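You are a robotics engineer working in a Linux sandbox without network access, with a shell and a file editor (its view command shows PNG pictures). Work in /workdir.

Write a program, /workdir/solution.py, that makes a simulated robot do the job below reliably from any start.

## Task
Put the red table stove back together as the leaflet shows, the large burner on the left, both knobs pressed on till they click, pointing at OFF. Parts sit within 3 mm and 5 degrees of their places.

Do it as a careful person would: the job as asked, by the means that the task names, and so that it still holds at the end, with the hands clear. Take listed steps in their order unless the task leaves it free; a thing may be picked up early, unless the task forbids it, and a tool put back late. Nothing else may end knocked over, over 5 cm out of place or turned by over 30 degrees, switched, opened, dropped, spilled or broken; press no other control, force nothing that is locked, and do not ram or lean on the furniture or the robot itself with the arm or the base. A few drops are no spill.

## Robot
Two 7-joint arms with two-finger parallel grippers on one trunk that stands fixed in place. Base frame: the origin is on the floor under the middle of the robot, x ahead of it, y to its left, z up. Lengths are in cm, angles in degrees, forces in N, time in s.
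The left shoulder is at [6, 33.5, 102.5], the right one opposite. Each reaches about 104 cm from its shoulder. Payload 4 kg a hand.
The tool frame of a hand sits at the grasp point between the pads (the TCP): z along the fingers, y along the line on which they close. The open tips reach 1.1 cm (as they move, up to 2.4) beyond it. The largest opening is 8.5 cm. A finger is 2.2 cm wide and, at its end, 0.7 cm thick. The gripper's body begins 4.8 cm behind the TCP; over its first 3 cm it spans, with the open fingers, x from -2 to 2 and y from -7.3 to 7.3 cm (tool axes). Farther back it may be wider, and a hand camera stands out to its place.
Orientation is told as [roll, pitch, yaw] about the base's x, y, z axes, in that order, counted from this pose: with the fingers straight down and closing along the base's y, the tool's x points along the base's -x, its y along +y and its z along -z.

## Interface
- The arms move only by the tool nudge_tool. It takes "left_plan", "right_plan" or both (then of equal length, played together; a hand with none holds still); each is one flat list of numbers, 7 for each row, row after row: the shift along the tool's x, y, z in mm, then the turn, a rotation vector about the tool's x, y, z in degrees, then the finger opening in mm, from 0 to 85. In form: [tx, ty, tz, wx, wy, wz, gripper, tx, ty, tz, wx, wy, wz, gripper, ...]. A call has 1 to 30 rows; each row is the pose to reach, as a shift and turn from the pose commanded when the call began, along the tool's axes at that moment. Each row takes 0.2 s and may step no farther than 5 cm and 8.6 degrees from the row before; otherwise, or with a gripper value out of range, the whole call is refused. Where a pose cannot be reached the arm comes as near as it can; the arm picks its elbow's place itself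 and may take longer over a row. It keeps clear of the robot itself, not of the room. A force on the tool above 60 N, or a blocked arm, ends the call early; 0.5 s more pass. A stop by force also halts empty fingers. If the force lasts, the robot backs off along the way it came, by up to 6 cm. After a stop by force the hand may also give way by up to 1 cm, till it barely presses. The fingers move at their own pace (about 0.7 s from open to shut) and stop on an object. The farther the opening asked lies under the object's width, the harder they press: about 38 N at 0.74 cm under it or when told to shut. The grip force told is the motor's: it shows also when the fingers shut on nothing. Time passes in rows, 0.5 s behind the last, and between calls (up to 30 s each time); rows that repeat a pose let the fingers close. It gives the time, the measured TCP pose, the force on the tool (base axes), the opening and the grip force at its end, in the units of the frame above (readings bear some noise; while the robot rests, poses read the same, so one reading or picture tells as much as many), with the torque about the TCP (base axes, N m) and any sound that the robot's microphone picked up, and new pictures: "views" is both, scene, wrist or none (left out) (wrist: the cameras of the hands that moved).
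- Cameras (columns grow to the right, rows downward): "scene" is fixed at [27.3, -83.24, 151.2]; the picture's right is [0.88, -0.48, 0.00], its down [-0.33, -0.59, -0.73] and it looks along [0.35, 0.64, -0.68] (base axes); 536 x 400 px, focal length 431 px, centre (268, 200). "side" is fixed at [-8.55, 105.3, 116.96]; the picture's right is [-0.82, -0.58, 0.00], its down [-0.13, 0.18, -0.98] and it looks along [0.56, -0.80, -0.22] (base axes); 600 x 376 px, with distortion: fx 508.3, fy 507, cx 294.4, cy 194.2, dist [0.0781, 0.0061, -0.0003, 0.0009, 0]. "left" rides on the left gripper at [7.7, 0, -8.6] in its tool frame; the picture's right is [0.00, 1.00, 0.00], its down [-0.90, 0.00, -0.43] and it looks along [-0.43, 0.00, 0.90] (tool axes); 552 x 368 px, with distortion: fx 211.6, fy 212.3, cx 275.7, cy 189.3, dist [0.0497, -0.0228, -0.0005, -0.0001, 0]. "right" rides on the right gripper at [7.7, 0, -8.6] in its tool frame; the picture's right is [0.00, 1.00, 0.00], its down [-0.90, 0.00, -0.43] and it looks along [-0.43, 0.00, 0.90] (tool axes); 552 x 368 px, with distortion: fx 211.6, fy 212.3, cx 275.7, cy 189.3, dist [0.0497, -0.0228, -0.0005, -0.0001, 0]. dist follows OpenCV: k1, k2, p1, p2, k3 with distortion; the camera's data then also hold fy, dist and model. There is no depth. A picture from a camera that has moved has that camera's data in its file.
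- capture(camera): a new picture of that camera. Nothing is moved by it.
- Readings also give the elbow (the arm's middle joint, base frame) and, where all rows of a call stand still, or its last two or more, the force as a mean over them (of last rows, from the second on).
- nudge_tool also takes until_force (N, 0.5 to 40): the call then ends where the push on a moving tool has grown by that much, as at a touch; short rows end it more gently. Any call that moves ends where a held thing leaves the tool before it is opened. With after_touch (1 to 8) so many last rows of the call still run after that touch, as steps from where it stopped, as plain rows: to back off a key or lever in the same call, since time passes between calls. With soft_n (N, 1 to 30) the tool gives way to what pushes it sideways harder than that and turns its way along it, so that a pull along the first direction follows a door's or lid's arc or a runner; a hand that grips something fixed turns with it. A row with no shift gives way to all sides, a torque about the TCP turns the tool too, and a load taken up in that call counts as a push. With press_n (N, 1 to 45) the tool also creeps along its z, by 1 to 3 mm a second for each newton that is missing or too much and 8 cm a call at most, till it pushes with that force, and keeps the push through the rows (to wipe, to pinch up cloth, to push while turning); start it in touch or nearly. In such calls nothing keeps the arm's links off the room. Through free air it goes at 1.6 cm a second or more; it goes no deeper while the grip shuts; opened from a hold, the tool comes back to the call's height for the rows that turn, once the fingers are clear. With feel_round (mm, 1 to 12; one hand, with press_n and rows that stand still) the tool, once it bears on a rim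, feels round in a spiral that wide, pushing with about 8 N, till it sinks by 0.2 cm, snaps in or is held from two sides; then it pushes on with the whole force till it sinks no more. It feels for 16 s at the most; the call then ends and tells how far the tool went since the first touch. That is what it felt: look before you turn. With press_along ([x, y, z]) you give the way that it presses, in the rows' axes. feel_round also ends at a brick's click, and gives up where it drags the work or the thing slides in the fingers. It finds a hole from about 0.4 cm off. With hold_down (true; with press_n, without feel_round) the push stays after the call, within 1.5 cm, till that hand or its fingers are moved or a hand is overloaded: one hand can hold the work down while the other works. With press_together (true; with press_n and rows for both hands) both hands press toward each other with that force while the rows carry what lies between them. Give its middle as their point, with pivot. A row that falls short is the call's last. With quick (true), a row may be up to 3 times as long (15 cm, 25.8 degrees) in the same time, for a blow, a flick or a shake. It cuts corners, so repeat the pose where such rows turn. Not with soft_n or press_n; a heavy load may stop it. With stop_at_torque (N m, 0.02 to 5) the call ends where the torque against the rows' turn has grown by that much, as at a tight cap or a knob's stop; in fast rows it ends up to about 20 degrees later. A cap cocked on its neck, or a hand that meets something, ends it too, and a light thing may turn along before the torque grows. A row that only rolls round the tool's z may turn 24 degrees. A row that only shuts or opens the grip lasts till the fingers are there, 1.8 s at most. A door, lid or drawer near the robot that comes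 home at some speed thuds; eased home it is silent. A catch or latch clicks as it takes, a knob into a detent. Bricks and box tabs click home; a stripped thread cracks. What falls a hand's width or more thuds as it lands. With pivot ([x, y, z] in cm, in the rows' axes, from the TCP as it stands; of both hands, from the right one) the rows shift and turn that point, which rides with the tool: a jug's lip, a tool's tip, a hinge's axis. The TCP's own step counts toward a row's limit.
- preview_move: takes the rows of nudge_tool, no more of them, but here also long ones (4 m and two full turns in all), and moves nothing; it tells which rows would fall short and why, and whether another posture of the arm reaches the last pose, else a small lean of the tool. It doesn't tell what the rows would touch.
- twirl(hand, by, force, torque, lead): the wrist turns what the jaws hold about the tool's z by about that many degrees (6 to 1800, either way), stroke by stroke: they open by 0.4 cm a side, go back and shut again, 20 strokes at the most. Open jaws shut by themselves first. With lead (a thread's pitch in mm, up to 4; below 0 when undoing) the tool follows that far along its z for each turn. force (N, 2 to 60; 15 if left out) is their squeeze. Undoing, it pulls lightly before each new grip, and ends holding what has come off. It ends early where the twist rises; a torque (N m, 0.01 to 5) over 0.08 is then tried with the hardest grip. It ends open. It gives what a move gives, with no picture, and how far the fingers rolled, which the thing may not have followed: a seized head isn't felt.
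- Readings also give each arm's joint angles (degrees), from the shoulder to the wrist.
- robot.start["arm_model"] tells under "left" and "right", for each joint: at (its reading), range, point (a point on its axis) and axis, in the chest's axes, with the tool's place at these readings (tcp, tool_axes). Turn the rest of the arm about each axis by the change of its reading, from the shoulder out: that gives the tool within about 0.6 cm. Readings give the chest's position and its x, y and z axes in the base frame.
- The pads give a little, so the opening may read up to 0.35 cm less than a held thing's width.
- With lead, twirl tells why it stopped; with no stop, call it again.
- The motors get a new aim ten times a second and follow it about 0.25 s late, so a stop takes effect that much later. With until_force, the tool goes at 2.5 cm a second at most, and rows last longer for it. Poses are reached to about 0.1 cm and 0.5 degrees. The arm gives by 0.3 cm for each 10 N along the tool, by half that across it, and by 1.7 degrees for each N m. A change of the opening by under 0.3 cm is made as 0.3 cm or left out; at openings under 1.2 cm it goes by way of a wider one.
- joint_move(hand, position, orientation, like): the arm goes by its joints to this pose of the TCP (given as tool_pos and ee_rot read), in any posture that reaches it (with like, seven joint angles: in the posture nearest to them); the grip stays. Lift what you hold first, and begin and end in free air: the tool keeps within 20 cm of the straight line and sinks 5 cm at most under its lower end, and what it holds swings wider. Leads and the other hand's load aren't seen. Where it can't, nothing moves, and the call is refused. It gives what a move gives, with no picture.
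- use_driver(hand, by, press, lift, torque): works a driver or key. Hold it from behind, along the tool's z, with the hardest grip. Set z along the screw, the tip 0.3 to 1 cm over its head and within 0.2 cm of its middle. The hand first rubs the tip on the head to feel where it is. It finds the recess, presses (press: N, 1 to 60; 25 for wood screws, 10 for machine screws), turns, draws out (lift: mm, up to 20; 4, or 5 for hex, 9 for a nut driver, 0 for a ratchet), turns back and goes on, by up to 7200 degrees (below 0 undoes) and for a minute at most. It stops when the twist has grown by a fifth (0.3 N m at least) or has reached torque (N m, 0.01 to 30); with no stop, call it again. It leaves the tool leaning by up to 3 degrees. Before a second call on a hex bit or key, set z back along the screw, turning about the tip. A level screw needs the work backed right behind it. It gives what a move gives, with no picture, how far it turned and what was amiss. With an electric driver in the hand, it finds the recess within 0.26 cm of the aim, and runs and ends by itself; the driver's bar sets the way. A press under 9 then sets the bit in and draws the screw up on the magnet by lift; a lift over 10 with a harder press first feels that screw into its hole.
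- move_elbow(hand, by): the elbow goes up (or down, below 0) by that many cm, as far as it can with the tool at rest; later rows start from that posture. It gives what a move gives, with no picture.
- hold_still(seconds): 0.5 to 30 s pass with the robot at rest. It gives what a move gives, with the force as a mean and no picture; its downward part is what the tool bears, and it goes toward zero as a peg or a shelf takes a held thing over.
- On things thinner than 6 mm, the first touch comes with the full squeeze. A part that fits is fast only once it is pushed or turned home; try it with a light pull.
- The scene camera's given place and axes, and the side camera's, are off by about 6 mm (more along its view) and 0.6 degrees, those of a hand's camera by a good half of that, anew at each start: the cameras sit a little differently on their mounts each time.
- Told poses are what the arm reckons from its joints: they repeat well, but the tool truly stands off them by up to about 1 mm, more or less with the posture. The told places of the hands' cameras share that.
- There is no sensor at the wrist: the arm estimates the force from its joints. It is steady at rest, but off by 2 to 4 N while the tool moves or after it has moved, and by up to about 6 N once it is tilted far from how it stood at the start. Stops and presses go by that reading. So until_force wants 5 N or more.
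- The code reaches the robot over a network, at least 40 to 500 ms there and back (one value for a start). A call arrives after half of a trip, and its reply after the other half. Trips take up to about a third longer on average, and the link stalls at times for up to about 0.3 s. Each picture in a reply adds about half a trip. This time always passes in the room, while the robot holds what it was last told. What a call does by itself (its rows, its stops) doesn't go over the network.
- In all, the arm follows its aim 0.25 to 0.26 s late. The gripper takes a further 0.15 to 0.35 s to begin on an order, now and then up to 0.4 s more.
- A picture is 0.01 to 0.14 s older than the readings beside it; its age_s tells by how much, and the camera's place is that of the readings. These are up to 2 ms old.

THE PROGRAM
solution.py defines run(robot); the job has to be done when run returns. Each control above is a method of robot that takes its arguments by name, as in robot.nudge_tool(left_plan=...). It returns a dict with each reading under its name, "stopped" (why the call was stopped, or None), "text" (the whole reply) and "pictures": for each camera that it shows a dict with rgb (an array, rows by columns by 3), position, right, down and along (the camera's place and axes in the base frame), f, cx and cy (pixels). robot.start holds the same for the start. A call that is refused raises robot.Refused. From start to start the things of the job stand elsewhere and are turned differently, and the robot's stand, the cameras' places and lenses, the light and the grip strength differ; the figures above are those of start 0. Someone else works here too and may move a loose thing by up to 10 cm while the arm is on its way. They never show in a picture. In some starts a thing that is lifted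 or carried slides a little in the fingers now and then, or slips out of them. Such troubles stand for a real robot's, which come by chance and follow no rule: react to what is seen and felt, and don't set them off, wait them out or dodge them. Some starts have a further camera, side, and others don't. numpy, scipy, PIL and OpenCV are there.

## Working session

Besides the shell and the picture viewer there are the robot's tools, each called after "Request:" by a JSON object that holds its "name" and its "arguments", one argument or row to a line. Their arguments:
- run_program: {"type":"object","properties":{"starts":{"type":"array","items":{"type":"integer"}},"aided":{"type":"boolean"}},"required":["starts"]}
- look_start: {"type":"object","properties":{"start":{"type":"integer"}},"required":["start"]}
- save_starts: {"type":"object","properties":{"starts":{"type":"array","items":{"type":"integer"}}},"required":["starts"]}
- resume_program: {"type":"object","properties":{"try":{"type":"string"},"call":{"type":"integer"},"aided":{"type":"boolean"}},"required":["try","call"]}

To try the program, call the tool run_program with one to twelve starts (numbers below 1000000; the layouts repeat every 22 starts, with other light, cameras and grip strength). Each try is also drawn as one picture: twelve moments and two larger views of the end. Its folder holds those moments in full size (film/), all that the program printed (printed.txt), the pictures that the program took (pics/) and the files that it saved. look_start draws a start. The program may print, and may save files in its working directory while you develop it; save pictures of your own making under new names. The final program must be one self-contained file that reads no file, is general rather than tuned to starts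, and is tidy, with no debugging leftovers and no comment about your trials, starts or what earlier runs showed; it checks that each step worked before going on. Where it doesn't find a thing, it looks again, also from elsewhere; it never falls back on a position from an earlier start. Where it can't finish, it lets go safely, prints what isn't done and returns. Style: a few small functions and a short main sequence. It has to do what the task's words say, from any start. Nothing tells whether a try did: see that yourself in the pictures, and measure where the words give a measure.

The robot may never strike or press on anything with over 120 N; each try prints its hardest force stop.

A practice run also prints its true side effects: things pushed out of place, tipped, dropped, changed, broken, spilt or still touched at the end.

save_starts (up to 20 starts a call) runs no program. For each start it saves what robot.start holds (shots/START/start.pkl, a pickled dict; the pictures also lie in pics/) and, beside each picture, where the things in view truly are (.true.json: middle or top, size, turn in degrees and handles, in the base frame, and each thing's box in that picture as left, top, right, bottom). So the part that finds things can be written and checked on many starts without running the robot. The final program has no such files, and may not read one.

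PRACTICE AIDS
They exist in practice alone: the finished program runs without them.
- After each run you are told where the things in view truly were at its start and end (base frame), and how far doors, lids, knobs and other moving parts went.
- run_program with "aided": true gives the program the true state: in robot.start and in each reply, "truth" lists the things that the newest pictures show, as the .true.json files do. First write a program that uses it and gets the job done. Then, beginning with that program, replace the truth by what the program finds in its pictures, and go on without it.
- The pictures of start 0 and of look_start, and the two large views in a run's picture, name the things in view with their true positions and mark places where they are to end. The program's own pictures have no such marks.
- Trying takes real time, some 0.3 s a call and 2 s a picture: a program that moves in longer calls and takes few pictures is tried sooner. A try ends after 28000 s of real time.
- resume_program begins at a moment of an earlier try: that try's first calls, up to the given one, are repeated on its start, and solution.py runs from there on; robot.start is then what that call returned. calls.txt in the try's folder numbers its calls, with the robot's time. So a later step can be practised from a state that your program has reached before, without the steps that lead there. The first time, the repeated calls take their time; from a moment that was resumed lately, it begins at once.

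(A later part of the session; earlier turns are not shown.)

```bash
cd /workdir && sed -n 1,480p core.py
```

```text
"""Puts the red table stove back together in the leaflet's order.

The hand cameras are calibrated on the stove and then find the parts. Each part is measured on the
table, in the hand and at its place, lowered in by touch, and checked. Lengths are in cm, angles in
degrees. A pose is a 4 x 4 matrix; a hand's stance is x, y, z, heading, tilt and roll.
"""
from contextlib import suppress
from dataclasses import dataclass, field
from functools import cache
from itertools import product

import cv2
import numpy as np
from numpy.linalg import inv, norm
from scipy.optimize import least_squares
from scipy.spatial.transform import Rotation

UP = np.array([0, 0, 1.0])
CAMERA = np.array([7.7, 0, -8.6])
CAMERA_PITCH = 25.5
UPPER_ARM, FOREARM, HAND = 42.1, 31.4, 31.0
ELBOW_UP = [-15, 18, -20, 90, 8, 48, 0]
WIDE_OPEN = 8.5
ATTEMPTS = 8
STEEP = 20
MEETING = np.array([56, 0, 100.0])

# The stove's frame lies in the middle of its top, x toward its back.
STOVE_HALF = np.array([11.5, 20.5])
STOVE_HEIGHT = 6.0
USUAL_TABLE_HEIGHT = 74.0
TABLE_FRONT = -26
BURNERS = {"large": np.array([2.8, 10.5, 0]), "small": np.array([2.8, -10.5, 0])}
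SPINDLES = {"left": np.array([-8.3, 4, 0]), "right": np.array([-8.3, -4, 0])}
LABEL_FROM_SPINDLE = np.array([3.27, 0.07, 0])
SEAT_HEIGHT, SPINDLE_HEIGHT = 1.4, 1.8
WORK_HALF_WIDTH = 61

PALE, DARK, BRASS, RED = range(4)
WOOD = np.array([185, 145, 104.0])


class Setback(Exception):
    """Something went wrong that may be tried again."""


class GiveUp(Exception):
    """The job cannot be finished."""


# ---------------------------------------------------------------- geometry

def toward(degrees):
    angle = np.radians(degrees)
    return np.stack([np.cos(angle), np.sin(angle), 0 * angle], -1)


def wrap(degrees, period=360):
    return (degrees + period / 2) % period - period / 2


def ramp(value, low, high):
    return np.clip((value - low) / (high - low), 0, 1)


def grid(half_x, half_y, step):
    x, y = np.meshgrid(np.arange(-half_x, half_x + 1e-6, step), np.arange(-half_y, half_y + 1e-6, step))
    return np.c_[x.ravel(), y.ravel(), np.zeros(x.size)]


def make_pose(position, rotation):
    pose = np.zeros((*np.shape(position)[:-1], 4, 4))
    pose[..., :3, :3], pose[..., :3, 3], pose[..., 3, 3] = rotation, position, 1
    return pose


def upright(position, yaw=0):
    return make_pose(position, Rotation.from_euler("z", yaw, degrees=True).as_matrix())


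def motion(change):
    """The pose made of a shift and a rotation vector."""
    return make_pose(change[..., :3], Rotation.from_rotvec(change[..., 3:], degrees=True).as_matrix())


def change_of(pose):
    return np.r_[pose[:3, 3], Rotation.from_matrix(pose[:3, :3]).as_rotvec(degrees=True)]


def apply(pose, points):
    return points @ np.swapaxes(pose[..., :3, :3], -1, -2) + (pose[:, None, :3, 3] if pose.ndim > 2 else pose[:3, 3])


def yaw_of(pose):
    return np.degrees(np.arctan2(pose[1, 0] - pose[0, 1], pose[0, 0] + pose[1, 1]))


def lean_of(pose):
    return np.degrees(np.arccos(np.clip(pose[2, 2], -1, 1)))


def hand_pose(stance):
    """At heading 0 the camera is on the far side of the hand; tilt leans the wrist back."""
    heading, tilt, roll = stance[3:]
    return make_pose(stance[:3], Rotation.from_euler("ZXY", [heading, roll, -tilt], degrees=True).as_matrix()
                     * [1, -1, -1])


def stance_of(pose):
    heading, roll, pitch = Rotation.from_matrix(pose[:3, :3] * [1, -1, -1]).as_euler("ZXY", degrees=True)
    return np.r_[pose[:3, 3], heading, -pitch, roll]


def raised(stance, height):
    return stance + np.r_[UP * height, 0, 0, 0]


def fingertip(opening):
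    """How far the fingertips reach beyond the TCP."""
    return np.sqrt(5.75 ** 2 - (opening / 2 - 0.55) ** 2) - 3.3


@cache
def hand_hull(opening):
    """Points on the fingers, body, wrist and camera, in the tool frame."""
    sections = ((0, 1.1, 0.75), (1, 1.1, 1.05), (2.3, 1.1, 1.4), (3.75, 1.35, 2), (5, 1.95, 3.1))
    fingers = [(x, side * (opening / 2 + y), fingertip(opening) - back) for back, half, thick in sections
               for x in (-half, 0, half) for side in (-1, 1) for y in (0, thick)]
    knuckles = [(x, side * (5.4 + 0.23 * opening), z) for x in (-2, 2) for side in (-1, 1) for z in (-6.5, -8.5)]
    wrist = [4.5 * toward(angle) + UP * z for angle in range(0, 360, 45) for z in (-7, -11, -15, -23, -31)]
    camera = [CAMERA + (x, y, z) for x in (-2, 2) for y in (-2, 2) for z in (-2, 1.5)]
    return np.array(fingers + knuckles + wrist + camera)


def hand_outlines(opening):
    """Polygons, in the tool frame, that cover the hand in its own camera's picture."""
    finger = np.array([(1.1, 0, 0.1), (1.1, 0.9, 0.1), (1.1, 1.6, -3.1), (1.1, 3.1, -3.5), (1.1, 3.5, -4),
                       (1.1, 7.5 - opening / 5, -8), (-2, -0.1, -8), (-1.1, -0.05, -3.5), (-1.1, -0.05, 0.1)])
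    finger += [0, opening / 2, fingertip(opening)]
    return finger, finger * [1, -1, 1], np.array([(2, -6, -5.1), (2, 6, -5.1), (2, 6, -8), (2, -6, -8)])


# ---------------------------------------------------------------- the parts

def circle(radius, top, bottom=None, count=36):
    """Edge points: x, y, outward normal, and height where the wall is hidden and where it shows.
    A negative radius makes a hole."""
    normals = toward(np.linspace(0, 360, count, endpoint=False))[:, :2]
    return np.c_[radius * normals, normals, np.tile([top, top if bottom is None else bottom], (count, 1))]


def bars(start, end, width, top, bottom, yaws):
    """Edge points along both sides of radial bars."""
    return np.array([[*(along * toward(yaw) + width / 2 * toward(yaw + side))[:2], *toward(yaw + side)[:2], top, bottom]
                     for yaw in yaws for along in np.linspace(start, end, 8) for side in (-90, 90)])


def crossing(along, width, height):
    """Edge points across a bar on the x axis."""
    return np.array([[along, y, 1, 0, height, height] for y in np.linspace(-width, width, 4) / 2])


def patch(colour, radii, height, yaws=range(0, 360, 30)):
    """Surface points: x, y, z and the colour that they should show."""
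    return np.array([[*(radius * toward(yaw))[:2], height, colour] for radius in radii for yaw in yaws])


@dataclass
class Shape:
    """How a thing looks: its round edges and its face, then the edges and marks that tell its yaw."""
    rims: np.ndarray
    face: np.ndarray
    spokes: np.ndarray = field(default_factory=lambda: np.zeros((0, 6)))
    marks: np.ndarray = None


@dataclass
class Grip:
    """A way to hold a part. The pads' lowest corner stands at height low and covers bite of the part;
    back and side move it off the middle; headings go in steps from the part's yaw. Play is how far the
    part may shift and turn in the fingers: along and about the heading, the closing line and the vertical."""
    width: float
    opening: float
    low: float
    bite: float
    back: float = 0
    side: float = 0
    roll: float = 0
    step: float = 15
    play: tuple = (0.15, 0.15, 0.15, 1, 3, 0)

    def stance(self, pose, heading, tilt):
        """The hand's stance on a part in that pose, tilted so against the part's axis."""
        slope, way = np.tan(np.radians(abs(tilt))), np.sign(tilt)
        if abs(tilt) < 60:
            back = self.back + way * (min(self.bite / slope, 2.2 * np.cos(np.radians(tilt))) - self.bite * slope) / 2
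            height, on_pad = self.low, np.array([-1.1 * way, 0, fingertip(self.width)])
        else:
            back, height, on_pad = self.back, self.low + self.bite / 2, (fingertip(self.width) - 0.7) * UP
        hand = hand_pose(np.r_[self.side * toward(heading + 90) - back * toward(heading) + height * UP,
                               heading, tilt, self.roll])
        return stance_of(pose @ upright(0 * UP, -yaw_of(pose)) @ hand @ upright(-on_pad))


@dataclass(eq=False)
class Kind:
    """A kind of part. Its foot stands at level over the stove's top when it is home and sinks by
    depth on the way in; its looks repeat every period degrees; turning grips can hold it any way round.
    A small part that lies upside down is a kind of its own, the other side."""
    name: str
    radius: float
    height: float
    level: float
    depth: float
    shape: Shape
    grips: list
    period: float = 1e-6
    turning_grips: list = None
    other_side: "Kind" = None
    upside_down: bool = False

    def with_underside(self, rims, face, low, bite):
        grips = round_grip(self.radius, low, bite, play=(0.15, 0.15, 0.15, 1, 6, 0))
        self.other_side = Kind(self.name, self.radius, self.height, 0, 0, Shape(rims, face), grips,
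                               other_side=self, upside_down=True)
        return self

    def hull(self):
        """Points round its foot and its top."""
        return np.concatenate([self.radius * toward(np.arange(0, 360, 30)) + z * UP for z in (0, self.height)])


@dataclass(eq=False)
class Part:
    """A part, its pose as last known, which is in doubt after a setback, and the plans tried on it."""
    kind: Kind
    pose: np.ndarray
    in_doubt: bool = False
    tried: list = field(default_factory=list)

    @property
    def middle(self):
        return apply(self.pose, self.kind.height / 2 * UP)

    @property
    def top(self):
        return apply(self.pose, self.kind.hull())[:, 2].max()

    def turn_over(self):
        """Describes the same part, where it is, by its other side."""
        self.kind, self.pose = self.kind.other_side, self.pose @ motion(np.r_[self.kind.height * UP, 180, 0, 0])


@dataclass
class Load:
    """A part in the fingers, with its pose in the tool frame as it was gripped and as it is now."""
    part: Part
    grip: Grip
    gripped: np.ndarray
    pose: np.ndarray


@dataclass(eq=False)
class Step:
    """A kind of part and where it goes, in the stove's frame. It is aimed at a landmark that stands
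    on the same axis at that level; with no landmark, at the spindle by its OFF label."""
    name: str
    kind: Kind
    spot: np.ndarray
    yaw: float = 0
    landmark: Shape = None
    landmark_level: float = 0
    snaps: bool = False


def round_grip(radius, low, bite, **details):
    return [Grip(2 * radius, 2 * radius + 1.6, low, bite, **details)]


def seat_shape(outer, hole):
    return Shape(np.r_[circle(-hole, SEAT_HEIGHT), circle(outer, SEAT_HEIGHT)],
                 patch(PALE, [(outer + hole) / 2], SEAT_HEIGHT))


def rim_shape(radius):
    return Shape(circle(radius, 1.2, 1.15, count=48), patch(PALE, [radius - 0.2], 1.2))


def drip_ring(size, radius, hole):
    shape = Shape(np.r_[rim_shape(radius).rims, circle(-hole, 0.3, 0.2)], patch(PALE, [hole + 1.2, radius - 1.6], 0.3))
    grips = [Grip(0.45, 1.5, 0.42, 0.45, side=side * (radius - 0.56), roll=-18 * side,
                  play=(0.15, 0.15, 0.25, 7, 3, 5)) for side in (-1, 1)]
    return Kind(f"{size} drip ring", radius, 1.2, 0, 1.4, shape, grips)


def burner_cup(size, radius, recess, stem):
    shape = Shape(np.r_[circle(radius - 0.1, 2.8), circle(-recess, 2.75)], patch(PALE, [0.6, radius - 0.45], 2.8))
    kind = Kind(f"{size} burner cup", radius, 2.8, 0.2, 1.2, shape, round_grip(radius, 1.35, 0.7))
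    return kind.with_underside(np.r_[circle(radius - 0.15, 1.6), circle(stem, 2.8)],
                               patch(PALE, [radius - 0.7], 1.6), 0.25, 0.7)


def burner_crown(size, radius, recess, stem):
    shape = Shape(np.r_[circle(radius - 0.1, 1.7), circle(-recess, 1.65)], patch(BRASS, [0.5, radius - 0.7], 1.7))
    kind = Kind(f"{size} burner crown", radius, 1.7, 2.3, 0.7, shape, round_grip(radius, 0.55, 0.6))
    return kind.with_underside(np.r_[circle(radius, 1.05), circle(stem, 1.65)],
                               patch(BRASS, [0.5, radius - 0.6], 1.2), 0.15, 0.45)


def burner_cap(size, radius, stem):
    shape = Shape(circle(radius, 1.0, 0.7, count=48), patch(DARK, [0.8, radius - 0.6], 1.1))
    kind = Kind(f"{size} burner cap", radius, 1.2, 3.4, 0.6, shape, round_grip(radius, 0.45, 0.35))
    return kind.with_underside(np.r_[circle(radius, 0.6, 0.3, count=48), circle(stem, 1.1, count=16)],
                               patch(DARK, [0.8, radius - 0.6], 0.6), 0.05, 0.35)


def pan_support(size, radius, hoop):
    arms = (0, 90, 180, 270)
    shape = Shape(np.r_[circle(hoop + 0.3, 0.55, 0.1), circle(0.3 - hoop, 0.55, 0.1)],
                  patch(DARK, [hoop], 0.4, range(0, 360, 15)), bars(3.6, radius - 0.3, 0.5, 5.45, 4.6, arms),
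                  patch(DARK, np.linspace(3.6, radius - 0.3, 8), 5.3, arms))
    grips = [Grip(0.5, 2.6, 3.8, 1.2, back=hoop - 0.2, step=90, play=(0.15, 0.1, 0.15, 2, 6, 2))]
    return Kind(f"{size} pan support", radius, 5.5, 0.3, 0.9, shape, grips, period=90)


def bezel():
    face = patch(PALE, [1.1, 1.6], 0.8)
    shape = Shape(np.r_[circle(2.08, 0.8), circle(-0.64, 0.8, count=24)], face)
    kind = Kind("bezel", 2.2, 0.8, 0, 0.8, shape, round_grip(2.2, 0.15, 0.4))
    return kind.with_underside(np.r_[circle(2.2, 0.8), circle(-0.71, 0.8, count=24)], face, 0.15, 0.4)


def knob():
    pointer = np.r_[bars(0.35, 1.25, 0.35, 2.5, 2.5, [0]), crossing(0.19, 0.2, 2.5), crossing(1.41, 0.2, 2.5)]
    shape = Shape(circle(1.71, 0.95, 0.1), patch(DARK, [0.8, 1.3], 1.2), pointer,
                  patch(PALE, np.linspace(0.35, 1.25, 8), 2.5, [0]))
    by_the_fin = [Grip(1.2, 2.8, 1.35, 0.6, step=360, play=(0.1, 0.06, 0.15, 0.7, 0.7, 1))]
    return Kind("knob", 1.7, 2.5, 0.8, 1.0, shape, by_the_fin, period=360, turning_grips=round_grip(1.7, 0.2, 0.6))


SEATS = {"large": seat_shape(2.0, 1.36), "small": seat_shape(1.6, 1.15)}
RINGS = {"large": drip_ring("large", 6.72, 2.3), "small": drip_ring("small", 5.92, 1.9)}
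CUPS = {"large": burner_cup("large", 2.7, 1.8, 1.06), "small": burner_cup("small", 2.2, 1.39, 0.86)}
CROWNS = {"large": burner_crown("large", 2.9, 1.3, 1.46), "small": burner_crown("small", 2.4, 1.0, 1.07)}
CAPS = {"large": burner_cap("large", 2.7, 1.0), "small": burner_cap("small", 2.2, 0.7)}
SUPPORTS = {"large": pan_support("large", 7.8, 5.58), "small": pan_support("small", 7.0, 4.78)}
BEZEL, KNOB = bezel(), knob()
KNOB_BODY = np.r_[patch(DARK, [1.6], 0.1), patch(DARK, [1.6], 0.9),
                  [(x, y, z, DARK) for x in (-1.4, 0, 1.4) for y in (-0.5, 0.5) for z in (1.7, 2.35)]]


def leaflet_steps():
    layers = ((RINGS, 0, lambda size: (SEATS[size], 0)),
              (CUPS, 0, lambda size: (SEATS[size], 0)),
              (CROWNS, 0, lambda size: (CUPS[size].shape, CUPS[size].level)),
              (CAPS, 0, lambda size: (CROWNS[size].shape, CROWNS[size].level)),
              (SUPPORTS, 45, lambda size: (rim_shape(RINGS[size].radius), 0)))
    return ([Step(kinds[size].name, kinds[size], spot, yaw, *landmark(size))
             for kinds, yaw, landmark in layers for size, spot in BURNERS.items()]
            + [Step(f"{side} {kind.name}", kind, spot, snaps=kind is KNOB)
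               for kind in (BEZEL, KNOB) for side, spot in SPINDLES.items()])


# ---------------------------------------------------------------- seeing

def remounted(eye, axes, mount):
    """A camera's place and axes, corrected by its mount's shift and turn."""
    return eye + mount[:3] @ axes, Rotation.from_rotvec(mount[3:], degrees=True).as_matrix() @ axes


class View:
    """A hand camera's picture, with its edges, its colours and the part of it that the hand leaves free."""

    def __init__(self, picture, mount, balance, hidden):
        self.picture, self.hidden = picture, hidden
        self.told = np.array(picture["position"]), np.array([picture[axis] for axis in ("right", "down", "along")])
        self.eye, self.axes = remounted(*self.told, mount)
        self.rgb = cv2.GaussianBlur(np.float32(picture["rgb"] * balance), (0, 0), 0.7)
        self.seen = np.pad(np.ones(np.subtract(self.rgb.shape[:2], 2), np.uint8), 1)
        for outline in hidden:
            cv2.fillPoly(self.seen, [np.int32(self.pixel(outline).round())], 0)
        self.seen = cv2.erode(self.seen, np.ones((5, 5), np.uint8))
        self.edges, self.colours = self.thin_edges(), self.colour_shares()

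    def thin_edges(self):
        """Edge strength up to 1, as a complex number whose angle is twice the edge's."""
        slope = (cv2.Sobel(self.rgb, -1, 1, 0) + 1j * cv2.Sobel(self.rgb, -1, 0, 1)) / 8
        power = np.float32((np.abs(slope) ** 2).sum(-1))
        return (slope ** 2).sum(-1) / (cv2.dilate(power, np.ones((3, 3))) + 60)

    def colour_shares(self):
        red, green, blue = np.moveaxis(np.maximum(self.rgb, 0) + 4, -1, 0)
        grey = ramp(np.minimum(green, blue) / red, 0.66, 0.8)
        return np.dstack([grey * ramp(red, 60, 110), np.maximum(grey, ramp(red, 90, 60)) * ramp(red, 160, 90),
                          ramp((green - blue) / red, 0.28, 0.38),
                          ramp((red - green) / red, 0.25, 0.4) * ramp(blue / green, 0.84, 0.92)])

    def pixel(self, points):
        right, down, along = np.moveaxis(np.float32((points - self.eye) @ self.axes.T), -1, 0)
        x, y = right / np.maximum(along, 0.5), down / np.maximum(along, 0.5)
        k1, k2, p1, p2, k3 = np.float32(self.picture.get("dist", np.zeros(5)))
        square = np.minimum(x * x + y * y, 2.5)
        gain = 1 + square * (k1 + square * (k2 + square * k3))
        u = self.picture["f"] * (x * gain + 2 * p1 * x * y + p2 * (square + 2 * x * x))
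        v = self.picture.get("fy", self.picture["f"]) * (y * gain + 2 * p2 * x * y + p1 * (square + 2 * y * y))
        return np.stack([u + self.picture["cx"], v + self.picture["cy"]], -1)

    def index(self, points):
        pixel, (rows, columns) = np.int32(self.pixel(points) + 0.5), self.seen.shape
        return pixel[..., 1].clip(0, rows - 1), pixel[..., 0].clip(0, columns - 1)

    def trust(self, points):
        """Views from straight above count most."""
        slope = norm(points[:, :2] - self.eye[:2], axis=1) / (self.eye[2] - points[:, 2])
        return 1 / (1 + (2 * slope) ** 4)

    def outline(self, edges, poses):
        """Where a thing's edge points stand as seen from here, and their normals in the picture."""
        points, axis = apply(poses, edges[:, [0, 1, 4]]), poses[..., None, :3, 2]
        outward = edges[:, 2:4] @ np.swapaxes(poses[..., :3, :2], -1, -2)
        along = edges[:, 2:4] @ np.swapaxes(poses[..., :3, [1, 0]] * [1, -1], -1, -2)
        near_side = np.einsum("...i,...i", self.eye - points, outward) > 0
        points = points + (near_side * (edges[:, 5] - edges[:, 4]))[..., None] * axis
        normals = np.cross(points - self.eye, along) @ self.axes[:2].T
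        return points, normals / np.hypot(normals[..., :1], normals[..., 1:])

    def shows(self, points, poses):
        """Which points of a thing in these poses are in sight."""
        sight = self.eye - poses[..., :3, 3]
        facing = (sight * poses[..., :3, 2]).sum(-1) > 0.2 * norm(sight, axis=-1)
        return (self.seen[self.index(points)] > 0) & facing[..., None]

    def colour_match(self, face, poses):
        index = self.index(apply(poses, face[:, :3]))
        seen = self.seen[index]
        return (self.colours[(*index, face[:, 3].astype(int))] * seen).sum(-1) / (seen.sum(-1) + 1)

    def edge_offsets(self, points, normals, reach):
        """How many pixels across each point the clearest edge within reach lies, and whether there is one."""
        steps = np.arange(-reach - 1, reach + 1.01, 0.25)
        lines = np.float32(self.pixel(points)[:, None] + steps[:, None] * normals[:, None])
        colours = cv2.remap(self.rgb, lines[..., 0], lines[..., 1], cv2.INTER_CUBIC)
        contrast = norm(colours[:, 6:] - colours[:, :-6], axis=-1)
        peaks = contrast[:, 1:-1] * (contrast[:, 1:-1] >= np.maximum(contrast[:, 2:], contrast[:, :-2]))
        best = np.argmax(peaks / (1 + (steps[4:-4] / reach) ** 2), axis=1)
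        return steps[best + 4], peaks[np.arange(len(points)), best] > 6


def colours_at(views, points):
    """The share of each colour at these points, over all views."""
    weights = [view.seen[view.index(points)] * view.trust(points) for view in views]
    total = sum(view.colours[view.index(points)] * weight[:, None] for view, weight in zip(views, weights))
    return total / (sum(weights)[:, None] + 1e-3)


def likeness(views, shape, poses):
    """How well the shape, in each of these poses, agrees with the pictures: 0 to 1."""
    if len(poses) > 5000:
        return np.concatenate([likeness(views, shape, half) for half in np.array_split(poses, 2)])
    total, weights = np.zeros(len(poses)), np.zeros(len(poses))
    trusts = np.array([view.trust(poses[:, :3, 3]) for view in views])
    for view, trust in zip(views, trusts / trusts.max(axis=0)):
        near = trust > 0.1
        points, normals = view.outline(shape.rims, poses[near])
        seen = view.shows(points, poses[near])
        agreement = (view.edges[view.index(points)] * (normals[..., 0] - 1j * normals[..., 1]) ** 2).real
        edge = (agreement * seen).sum(-1) / (seen.sum(-1) + 1)
        weight = ramp(seen.mean(-1), 0.2, 1) * trust[near]
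        total[near] += weight * edge * (0.35 + 0.65 * view.colour_match(shape.face, poses[near]))
        weights[near] += weight
    return total / (weights + 0.03)


def best_yaw(views, shape, pose, span=180):
    """The pose turned about its axis, by span at most, till the shape's marks agree with the pictures."""
    if shape.marks is None:
        return pose
    turns = np.array(sorted(np.arange(-span, span + 1), key=abs))
    trials = pose @ motion(turns[:, None] * np.r_[0, 0, 0, UP])
    return trials[np.argmax(sum(view.colour_match(shape.marks, trials) for view in views))]
```

```bash
cd /workdir && sed -n 480,960p core.py
```

```text
    return trials[np.argmax(sum(view.colour_match(shape.marks, trials) for view in views))]


def fit(views, shape, pose, change, spread, pivot):
    """Pulls a pose onto the pictures' edges by a change in the pivot's frame, starting from the given change.
    Gives the pose, the share of its outline that agrees with the pictures, and the change."""
    edges = np.r_[shape.rims, shape.spokes]
    for reach in (5, 4, 3, 3, 2, 2, 2, 2):
        trial, slopes, offsets, visible = pivot @ motion(change) @ inv(pivot) @ pose, [], [], 0
        for view in views:
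            points, normals = view.outline(edges, trial)
            offset, clear = view.edge_offsets(points, normals, reach)
            seen = view.shows(points, trial)
            by_shift = np.stack([((view.pixel(points + 0.01 * axis) - view.pixel(points)) * normals).sum(-1) / 0.01
                                 for axis in pivot[:3, :3].T], -1)
            by_turn = np.radians(np.cross(apply(inv(pivot), points) - change[:3], by_shift))
            slopes.append(np.c_[by_shift, by_turn][seen & clear] * spread)
            offsets.append(offset[seen & clear])
            visible += seen.sum()
        slopes, offsets = np.concatenate(slopes), np.concatenate(offsets)
        weighted = slopes.T * 0.3 / (1 + (2.5 * offsets / reach) ** 2)
        strayed = change / (spread + 1e-9)
        pull = 1 / (1 + strayed ** 2 / 4)
        change = change + spread * np.linalg.solve(weighted @ slopes + np.diag(pull), weighted @ offsets - pull * strayed)
    return trial, np.sum(np.abs(offsets) < 1.3) / max(visible, 0.3 * len(edges)), change


def fittest(score, draws, step):
    """The six best changes that can be bred from these, in finer and finer random steps."""
    random = np.random.default_rng(0)
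    best = draws[np.argsort(-score(draws))[:max(6, len(draws) // 100)]]
    for scale in (1, 0.5, 0.25):
        broods = best[:, None] + scale * step * random.normal(size=(len(best), 25, 6))
        broods[:, 0] = best
        best = broods[np.arange(len(best)), score(broods.reshape(-1, 6)).reshape(-1, 25).argmax(axis=1)]
    return best[np.argsort(-score(best))[:6]]


def locate(views, shape, guess, spread, pivot=None, span=20, colour=0.45):
    """The pose of the shape near the guess, or None where it is not to be seen. Spread tells how far it is
    expected to stray along and about the axes of the pivot, which is the guess itself unless given."""
    def changed(changes):
        return pivot @ motion(changes) @ inv(pivot) @ guess

    def unlikeliness(changes):
        return np.log1p((changes / (spread + 1e-9)) ** 2 / 4).sum(-1)

    pivot, spread = guess if pivot is None else pivot, np.array(spread, float)
    draws = spread * np.random.default_rng(0).normal(size=(2500, 6))
    starts = fittest(lambda changes: likeness(views, shape, changed(changes)) - 0.016 * unlikeliness(changes),
                     draws, 0.3 * spread)
    finds = []
    for start in [np.zeros(6), *starts]:
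        turned = guess @ inv(changed(start)) @ best_yaw(views, shape, changed(start), span)
        pose, share, change = fit(views, shape, turned, start, spread, pivot)
        if share > 0.66 and all(max(view.colour_match(patches, pose) for view in views) >= colour
                                for patches in (shape.face, shape.marks) if patches is not None):
            finds.append((share - 0.04 * unlikeliness(change), pose))
    return max(finds, key=lambda find: find[0])[1] if finds else None


def evidence(views, shape, pose):
    """How many of the shape's edge points the pictures bear out closely, less a share of them all."""
    total = 0
    for view in views:
        points, normals = view.outline(np.r_[shape.rims, shape.spokes], pose)
        offsets, clear = view.edge_offsets(points, normals, 2)
        total += np.sum((clear * np.exp(-(offsets / 0.8) ** 2) - 0.3) * view.shows(points, pose))
    return total


def lying(spread):
    """The spread of a thing that lies flat on a known surface."""
    return spread, spread, 0, 0, 0, 8


def locate_label(view, guess, depths=(1.2, 0.8, 0.6, 0.6)):
    """The middle of the white word OFF near the guessed pose, or None."""
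    for depth in depths:
        points = apply(guess, grid(depth, 1.5, 0.03))
        pixels = np.float32(view.pixel(points))[None]
        green = cv2.remap(view.rgb[..., 1], pixels[..., 0], pixels[..., 1], cv2.INTER_LINEAR)[0]
        ground, peak = np.percentile(green, (20, 99))
        if peak - ground < 25:
            return None
        ink = np.maximum(green - ground - 0.3 * (peak - ground), 0)
        middle = ink @ points / ink.sum()
        guess = make_pose(middle, guess[:3, :3])
    spread = np.sqrt(ink @ ((points - middle) ** 2).sum(-1) / ink.sum())
    return middle if spread < 0.68 and view.seen[view.index(points)].all() else None


# ---------------------------------------------------------------- an arm

class Arm:
    def __init__(self, robot, side):
        self.robot, self.side, self.reading = robot, side, robot.start
        self.sign = 1 if side == "left" else -1
        self.shoulder = np.array([6, 33.5 * self.sign, 102.5])
        self.opening, self.load = WIDE_OPEN, None
        self.mount, self.balance = np.zeros(6), np.ones(3)

    @property
    def pose(self):
        turn = Rotation.from_euler("xyz", self.reading[f"{self.side}_ee_rot"], degrees=True).as_matrix()
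        return make_pose(self.reading[f"{self.side}_tool_pos"], turn * [-1, 1, -1])

    @property
    def stance(self):
        return stance_of(self.pose)

    @property
    def width(self):
        return self.reading[f"{self.side}_gripper_width"]

    def bearing(self, point):
        return np.degrees(np.arctan2(point[1] - self.shoulder[1], point[0] - self.shoulder[0]))

    def strain(self, stances):
        """By how much these stances would overstretch the arm, or bend its wrist too much or the wrong way."""
        heading, tilt, roll = stances[..., 3], np.radians(stances[..., 4:5]), np.radians(stances[..., 5:])
        fingers = np.sin(tilt) * toward(heading) + np.cos(tilt) * (np.sin(roll) * toward(heading + 90) - np.cos(roll) * UP)
        wrist = stances[..., :3] - HAND * fingers - self.shoulder
        reach, out = norm(wrist, axis=-1), norm(wrist[..., :2], axis=-1)
        cosine = (FOREARM ** 2 + reach ** 2 - UPPER_ARM ** 2) / (2 * FOREARM * reach)
        forearm = np.arctan2(out, -wrist[..., 2]) - np.arccos(np.clip(cosine, -1, 1))
        bend = np.degrees(forearm - np.arctan2((fingers * wrist)[..., :2].sum(-1) / out, -fingers[..., 2]))
        return np.max([0 * out, reach - 71, 33 - out, (8 - bend) / 3, (bend - 100) / 3], axis=0)

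    def raise_elbow(self):
        """Brings the elbow back up where it has drifted to one side."""
        elbow = self.reading[f"{self.side}_elbow"] - self.shoulder
        wrist = apply(self.pose, -HAND * UP) - self.shoulder
        if abs(np.cross(wrist, elbow)[2]) > 11 * norm(wrist[:2]):
            self.reading = self.robot.move_elbow(hand=self.side, by=20)

    def unfold(self):
        """Brings the arm, elbow up, over its half of the table with the camera facing down."""
        for x, y, z in ((62, 36, 106), (62, 36, 99), (68, 30, 104), (58, 28, 112), (66, 40, 96)):
            with suppress(self.robot.Refused):
                self.reading = self.robot.joint_move(hand=self.side, position=[x, y * self.sign, z],
                                                     orientation=[0, CAMERA_PITCH, 180], like=ELBOW_UP)
                return self.check_load()
        raise Setback("the arm found no way to unfold")

    def check_load(self):
        if self.load and ("left the tool" in (self.reading["stopped"] or "") or self.width < 0.15):
            self.unload()
            raise Setback("it slipped out of the fingers")

    def take(self, part, grip):
        """Notes that the part, where it is, is now in the hand."""
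        self.load = Load(part, grip, inv(self.pose) @ part.pose, inv(self.pose) @ part.pose)

    def unload(self):
        """Notes that the held part has left the hand here."""
        self.load.part.pose, self.load = self.pose @ self.load.pose, None

    def command(self, stances, **options):
        """One call with a row for each stance. Tells whether a touch ended it."""
        changes = [change_of(inv(self.pose) @ hand_pose(stance)) for stance in stances]
        rows = [np.r_[10 * change[:3], change[3:], 10 * self.opening] for change in changes]
        self.reading = self.robot.nudge_tool(**{f"{self.side}_plan": np.concatenate(rows).tolist()}, **options)
        self.check_load()
        stopped = self.reading["stopped"]
        if stopped and not options:
            raise Setback(stopped)
        if "out of reach" in self.reading["text"]:
            raise Setback("the hand does not get there")
        return bool(stopped)

    def follow(self, stances, pace=4.0, **options):
        """Goes through the stances at pace cm a row, easing in and out."""
        path = np.array([self.stance, *stances])
        steps = np.diff(path, axis=0)
        rows = np.maximum(norm(steps[:, :3], axis=1) / pace, norm(steps[:, 3:], axis=1) / min(7, 2.5 * pace))
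        marks = np.r_[0, np.cumsum(rows + 1e-6)]
        calls = int(np.ceil(marks[-1] / 26))
        count = np.arange(int(np.ceil(marks[-1] / calls)) + 2)
        speeds = np.r_[np.minimum(np.minimum(count, count[::-1]) + 1, 3), 0]
        for call in range(calls):
            along = (call + np.cumsum(speeds) / speeds.sum()) * marks[-1] / calls
            if self.command(np.transpose([np.interp(along, marks, column) for column in path.T]), **options):
                return True
        return False

    def glide(self, pose):
        """Goes straight to that pose, turning the shortest way."""
        for legs_left in (4, 3, 2, 1):
            change = change_of(inv(self.pose) @ pose) / legs_left
            self.command([stance_of(self.pose @ motion(share * change)) for share in np.linspace(0, 1, 8)])
            self.raise_elbow()

    def settle(self, stance):
        """Goes to a nearby stance, and takes out what error is left."""
        for _ in range(3):
            error = stance - self.stance
            if norm(error[:2]) > 0.06 or abs(error[2]) > 0.15 or norm(error[3:]) > 0.8:
                self.follow([stance], pace=1)

    def set_fingers(self, opening):
        self.opening = opening
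        self.command([self.stance] * 3)

    def grip(self, grip):
        self.set_fingers(0)
        if abs(self.width - grip.width) > (0.3 if grip.width < 1 else 0.5):
            raise Setback("the fingers did not get it")

    def press_down(self, force, rows, **options):
        """Pushes straight down with that force. Tells whether a snap was heard."""
        self.command([self.stance] * rows, press_n=force, press_along=(-self.pose[2, :3]).tolist(), **options)
        return any(sound in self.reading["text"] for sound in ("snap", "click"))

    def view(self):
        picture = self.robot.capture(camera=self.side)["pictures"][self.side]
        return View(picture, self.mount, self.balance,
                    [apply(self.pose, outline) for outline in hand_outlines(self.width)])

    def redrawn(self, view):
        return View(view.picture, self.mount, self.balance, view.hidden)


# ---------------------------------------------------------------- the table and the way over it

class Cell:
    """The two arms and what is known to stand on the table."""

    def __init__(self, robot, steps):
        self.arms, self.steps = [Arm(robot, "left"), Arm(robot, "right")], steps
        self.stove, self.leaflet = None, None
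        self.loose, self.placed, self.aims = [], {}, {}
        self.surveys = 0

    def steps_left(self):
        return [step for step in self.steps if step not in self.placed]

    def goal(self, step):
        """The pose that the step's part is to have."""
        return self.aims.get(step, self.stove @ upright(step.spot + step.kind.level * UP, step.yaw))

    def on_stove(self, points, pad=0.0):
        return (np.abs(apply(inv(self.stove), points)[..., :2]) < STOVE_HALF + pad).all(-1)

    def ground(self, points, pad=0.0):
        return self.stove[2, 3] - STOVE_HEIGHT * ~self.on_stove(points, pad)

    def parts(self):
        """The parts that are not in a hand."""
        held = [arm.load.part for arm in self.arms if arm.load]
        return [part for part in [*self.loose, *self.placed.values()] if part not in held]

    def surface(self, points, pad, but=None, axis=None):
        """The height of the highest thing within pad of each point, but for that part and what stands on that axis."""
        height = self.ground(points, pad)
        columns = [(apply(self.stove, spot + SEAT_HEIGHT * UP), 2.2) for spot in BURNERS.values()]
        columns += [(apply(self.stove, spot + SPINDLE_HEIGHT * UP), 0.6) for spot in SPINDLES.values()]
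        columns += [(np.r_[part.middle[:2], part.top], part.kind.radius + 2 * part.in_doubt)
                    for part in self.parts() if part is not but]
        for top, radius in columns:
            if axis is None or norm(top[:2] - axis[:2]) > 1:
                height = np.maximum(height, top[2] * (norm(points[..., :2] - top[:2], axis=-1) < radius + pad))
        if self.leaflet:
            front, right, left = self.leaflet
            x, y, _ = np.moveaxis(apply(inv(self.stove), points), -1, 0)
            face = self.stove[2, 3] - STOVE_HEIGHT + np.minimum(1.6 * (x - front + pad), 28)
            height = np.maximum(height, face * (right - pad < y) * (y < left + pad))
        return height

    def park_stance(self, arm):
        middle = self.stove[1, 3]
        return np.array([56, np.clip(48 * arm.sign, middle - 46, middle + 46), 104, 10 * arm.sign, 20, 0])

    def other(self, arm):
        return self.arms[arm is self.arms[0]]

    def park(self, arm):
        if norm((arm.stance - self.park_stance(arm))[:3]) > 3:
            self.travel(arm, self.park_stance(arm))
            if arm.reading[f"{arm.side}_joint angles"][5] < 0:
                arm.unfold()

    def over_things(self, path, hull, pad, margin):
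        """The least height at each stance of the path that keeps the hull clear."""
        points = np.array([apply(hand_pose(stance), hull) for stance in path])
        heights = path[:, 2] + (self.surface(points, pad) + margin - points[..., 2]).max(axis=1)
        padded = np.pad(heights, 1, mode="edge")
        return np.max([padded[:-2], heights, padded[2:]], axis=0)

    def travel(self, arm, stance):
        """Moves an empty hand, well over everything on the way."""
        path = np.linspace(arm.stance, stance, 40)
        least = self.over_things(path, hand_hull(max(arm.opening, arm.width)), 3, 2.5)
        path[:, 2] = np.maximum(path[:, 2], np.minimum(np.maximum.accumulate(least),
                                                       np.maximum.accumulate(least[::-1])[::-1]))
        arm.follow([*path, stance])
        arm.raise_elbow()

    def route(self, arm, end):
        """A way for the held part that passes over as few other things as it can."""
        start = arm.stance
        feet = [(hand_pose(stance) @ arm.load.pose)[:3, 3] for stance in (start, end)]
        best = None
        for via in [np.mean(feet, axis=0), *apply(self.stove, grid(12, 42, 3) + [-6, 0, 0])]:
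            corners = np.array([feet[0], via, feet[1]])
            marks = np.r_[0, np.cumsum(norm(np.diff(corners[:, :2], axis=0), axis=1) + 1e-3)]
            track = np.transpose([np.interp(np.linspace(0, marks[-1], 50), marks, c) for c in corners.T])
            path = np.linspace(start, end, 50)
            swing = (path[:, 3] - start[3])[:, None]
            lever = start[:3] - feet[0]
            path[:, :2] = (track + lever * np.cos(np.radians(swing))
                           + np.cross(UP, lever) * np.sin(np.radians(swing)))[:, :2]
            fall = self.surface(track, arm.load.part.kind.radius + 1.5) - self.ground(track)
            cost = marks[-1] * np.mean(1 + fall + 5 * arm.strain(path))
            if best is None or cost < best[0]:
                best = cost, path
        return best[1]

    def carry(self, arm, stance):
        """Takes the held part, low and slowly, to just over that stance."""
        disc = grid(1, 1, 1 / 3)
        kind = arm.load.part.kind
        underside = apply(arm.load.pose, np.r_[kind.radius * disc[norm(disc, axis=1) < 1.06], kind.hull()])
        path = self.route(arm, stance)
        path[:, 2] = self.over_things(path, np.r_[underside, hand_hull(arm.width)], 2, 1.1)
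        arm.follow(path, pace=1.8)

    def look(self, arm, point, distance, heading, tilt):
        """A view of the point from that far above, with the hand tilted about as asked."""
        def stance_at(tilt):
            slant = np.radians(max(0, tilt - 28))
            eye = point + distance * (np.cos(slant) * UP - np.sin(slant) * toward(heading))
            return np.r_[apply(hand_pose(np.r_[eye, heading, tilt, 0]), -CAMERA), heading, tilt, 0]

        stance = min((stance_at(other) for other in (tilt, *range(4, 66, 2))),
                     key=lambda stance: abs(stance[4] - tilt) + 100 * arm.strain(raised(stance, 1)))
        stance[2] = max(stance[2], self.over_things(stance[None], hand_hull(WIDE_OPEN), 1, 1.5)[0])
        self.park(self.other(arm))
        arm.opening = WIDE_OPEN
        self.travel(arm, stance)
        return arm.view()


# ---------------------------------------------------------------- finding the stove and the parts

def balance_colours(arm, view):
    """Scales the camera's colours so that the table's wood looks the same to both."""
    points = np.r_[view.eye[:2] + [6, 0], USUAL_TABLE_HEIGHT] + grid(14, 16, 0.5)
    index = view.index(points)
    colours = view.rgb[index][view.seen[index] > 0]
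    wooden = (colours[:, 1] > 0.65 * colours[:, 0]) & (colours[:, 2] < 0.9 * colours[:, 1])
    if wooden.mean() > 0.2:
        arm.balance = arm.balance * WOOD / np.median(colours[wooden], axis=0)


def red_slab(views):
    """The pose of the largest red top in the views, or None."""
    centre, half, step = np.array([75, 0, USUAL_TABLE_HEIGHT + STOVE_HEIGHT]), 60, 0.5
    red = colours_at(views, centre + grid(half, half, step))[:, RED].reshape(int(2 * half / step) + 1, -1)
    mask = cv2.morphologyEx(np.uint8(red > 0.4), cv2.MORPH_OPEN, np.ones((5, 5), np.uint8))
    outlines = cv2.findContours(mask, cv2.RETR_EXTERNAL, cv2.CHAIN_APPROX_SIMPLE)[0]
    outline = max(outlines, key=cv2.contourArea, default=None)
    if outline is None or cv2.contourArea(outline) * step ** 2 < 400:
        return None
    middle, _, angle = cv2.minAreaRect(outline)
    return upright(centre + np.r_[np.array(middle) * step - half, 0], wrap(angle, 90))


def find_stove(cell, views):
    """Finds the stove roughly by its colour, then by its two burner seats."""
    for arm in cell.arms * 2:
        cell.stove = red_slab(views)
        if cell.stove is None:
            arm.follow([np.array([60, 14 * arm.sign, 106, -15 * arm.sign, 30, 0])])
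            views.append(arm.view())
            arm.unfold()
            continue
        middle = apply(cell.stove, np.mean(list(BURNERS.values()), axis=0))
        views.append(cell.look(arm, middle, 28, 0, 25))
        seats = [locate(views[-1:], SEATS[size], cell.stove @ upright(spot), lying(2)) for size, spot in BURNERS.items()]
        if all(seat is not None for seat in seats):
            left, right = (seat[:3, 3] for seat in seats)
            if abs(norm(left - right) - norm(BURNERS["large"] - BURNERS["small"])) < 1.5:
                yaw = np.degrees(np.arctan2(right[0] - left[0], left[1] - right[1]))
                cell.stove = upright((left + right) / 2, yaw) @ upright([-BURNERS["large"][0], 0, 0])
                return
    raise GiveUp("the stove was not found")


def sightings(view, stove):
    """The seats and OFF labels in a view: their places in the stove's frame and where they seem to be."""
    for size, spot in BURNERS.items():
        seat = locate([view], SEATS[size], stove @ upright(spot), lying(0.9))
        if seat is not None and view.seen[view.index(apply(seat, SEATS[size].face[:, :3]))].all():
            yield spot + SEAT_HEIGHT * UP, seat[:3, 3] + SEAT_HEIGHT * UP
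    for spot in SPINDLES.values():
        label = locate_label(view, stove @ upright(spot + LABEL_FROM_SPINDLE))
        if label is not None:
            yield spot + LABEL_FROM_SPINDLE, label


def calibrate(cell, arm):
    """Works out how the hand's camera sits on its mount, and where the stove is, from views of the stove."""
    def direction(point, eye, axes):
        ray = axes @ (point - eye)
        return 220 * ray[:2] / ray[2]

    def misfit(x):
        stove = cell.stove @ upright(x[6:9], x[9])
        errors = [direction(apply(stove, spot), *remounted(*told, x[:6])) - seen for spot, told, seen in marks]
        return np.r_[np.ravel(errors), x[:6], 15 * (stove[2, 3] - STOVE_HEIGHT - USUAL_TABLE_HEIGHT)]

    marks = []
    looks = ((-1, -3, 20, 0, 35), (-1, 0, 25, -50, 25), (-4, 5, 15, 10, 36), (-2, 3, 18, 55, 20), (-4, 0, 16, 10, 12))
    for shift in (0, 3):
        for x, y, distance, swing, tilt in looks:
            point = apply(cell.stove, np.array([x - shift, y * arm.sign, 0]))
            view = cell.look(arm, point, distance + shift, arm.bearing(point) + swing * arm.sign, tilt)
            marks += [(spot, view.told, direction(place, view.eye, view.axes))
                      for spot, place in sightings(view, cell.stove)]
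        result = least_squares(misfit, np.zeros(10), loss="cauchy", f_scale=0.7)
        if np.sum(norm(result.fun[:-7].reshape(-1, 2), axis=1) < 1.5) >= 11:
            arm.mount, cell.stove = result.x[:6], cell.stove @ upright(result.x[6:9], result.x[9])
            return
    raise GiveUp(f"the {arm.side} hand's camera could not be calibrated")


def spot_parts(cell, views, kinds):
    """The loose parts that the views show, at most one for each of the kinds."""
    step, half = 0.3, (30, WORK_HALF_WIDTH + 2)
    feet = apply(cell.stove, grid(*half, step) + [3, 0, 0])
    feet[:, 2] = cell.ground(feet)
    covered = np.float32(colours_at(views, feet + UP)[:, :RED].sum(-1) > 0.35).reshape(-1, int(2 * half[0] / step) + 1)
    taken = [apply(cell.stove, spot) for spot in (*BURNERS.values(), *SPINDLES.values())]
    free = np.all([norm(feet[:, :2] - place[:2], axis=1) > 1.5 for place in taken], axis=0)
    candidates = []
    for kind in dict.fromkeys(kinds):
        stencil = np.zeros((41, 41), np.float32)
        stencil[tuple(np.int32(np.round(kind.shape.face[:, 1::-1] / step) + 20).T)] = 1
        places = feet[free & (cv2.filter2D(covered, -1, stencil / stencil.sum()).ravel() > 0.4)]
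        scores = likeness(views, Shape(kind.shape.rims[::2], kind.shape.face), upright(places))
        for _ in range(5 if len(places) else 0):
            around = places[scores.argmax()] + grid(step, step, step / 3)
            fine = likeness(views, kind.shape, upright(around))
            candidates.append((fine.max(), kind, around[fine.argmax()]))
            scores[norm(places - around[fine.argmax()], axis=1) < 3] = 0
    parts, kinds = [], list(kinds)
    for score, kind, foot in sorted(candidates, key=lambda candidate: -candidate[0]):
        if score > 0.2 and kind in kinds and all(norm(foot - part.pose[:3, 3]) > 0.7 * max(kind.radius, part.kind.radius) + 1
                                                 for part in parts):
            kinds.remove(kind)
            parts.append(Part(kind, best_yaw(views, kind.shape, upright(foot))))
    return parts


def spot_leaflet(cell, views):
    """The front, right and left edge of the leaflet's foot behind the stove, in the stove's frame."""
    points = grid(7, 31, 0.5) + [STOVE_HALF[0] + 9, 0, -STOVE_HEIGHT]
    places = apply(cell.stove, points)
    paper = colours_at(views, places)[:, PALE] > 0.6
    for part in cell.loose:
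        paper &= norm(places - part.pose[:3, 3], axis=1) > part.kind.radius + 2
    if paper.sum() < 100:
        return None
    front = np.percentile(points[paper, 0], 1)
    foot = points[paper & (points[:, 0] < front + 4), 1]
    return front, foot.min(), foot.max()


def merged(known, spotted, kinds):
    """The spotted parts, in doubt where they have moved, and the known ones that were not spotted, in doubt too."""
    parts, rest = [], sorted(known, key=lambda part: not part.in_doubt)
    for part in spotted:
        same = [old for old in rest if old.kind.name == part.kind.name and norm(old.middle - part.middle) < 1]
        parts.append(same[0] if same else Part(part.kind, part.pose, in_doubt=bool(known)))
        rest = [old for old in rest if old is not parts[-1]]
    for old in rest:
        if sum(part.kind.name == old.kind.name for part in parts) < sum(kind.name == old.kind.name for kind in kinds):
            parts.append(Part(old.kind, old.pose, in_doubt=True))
    return parts
```

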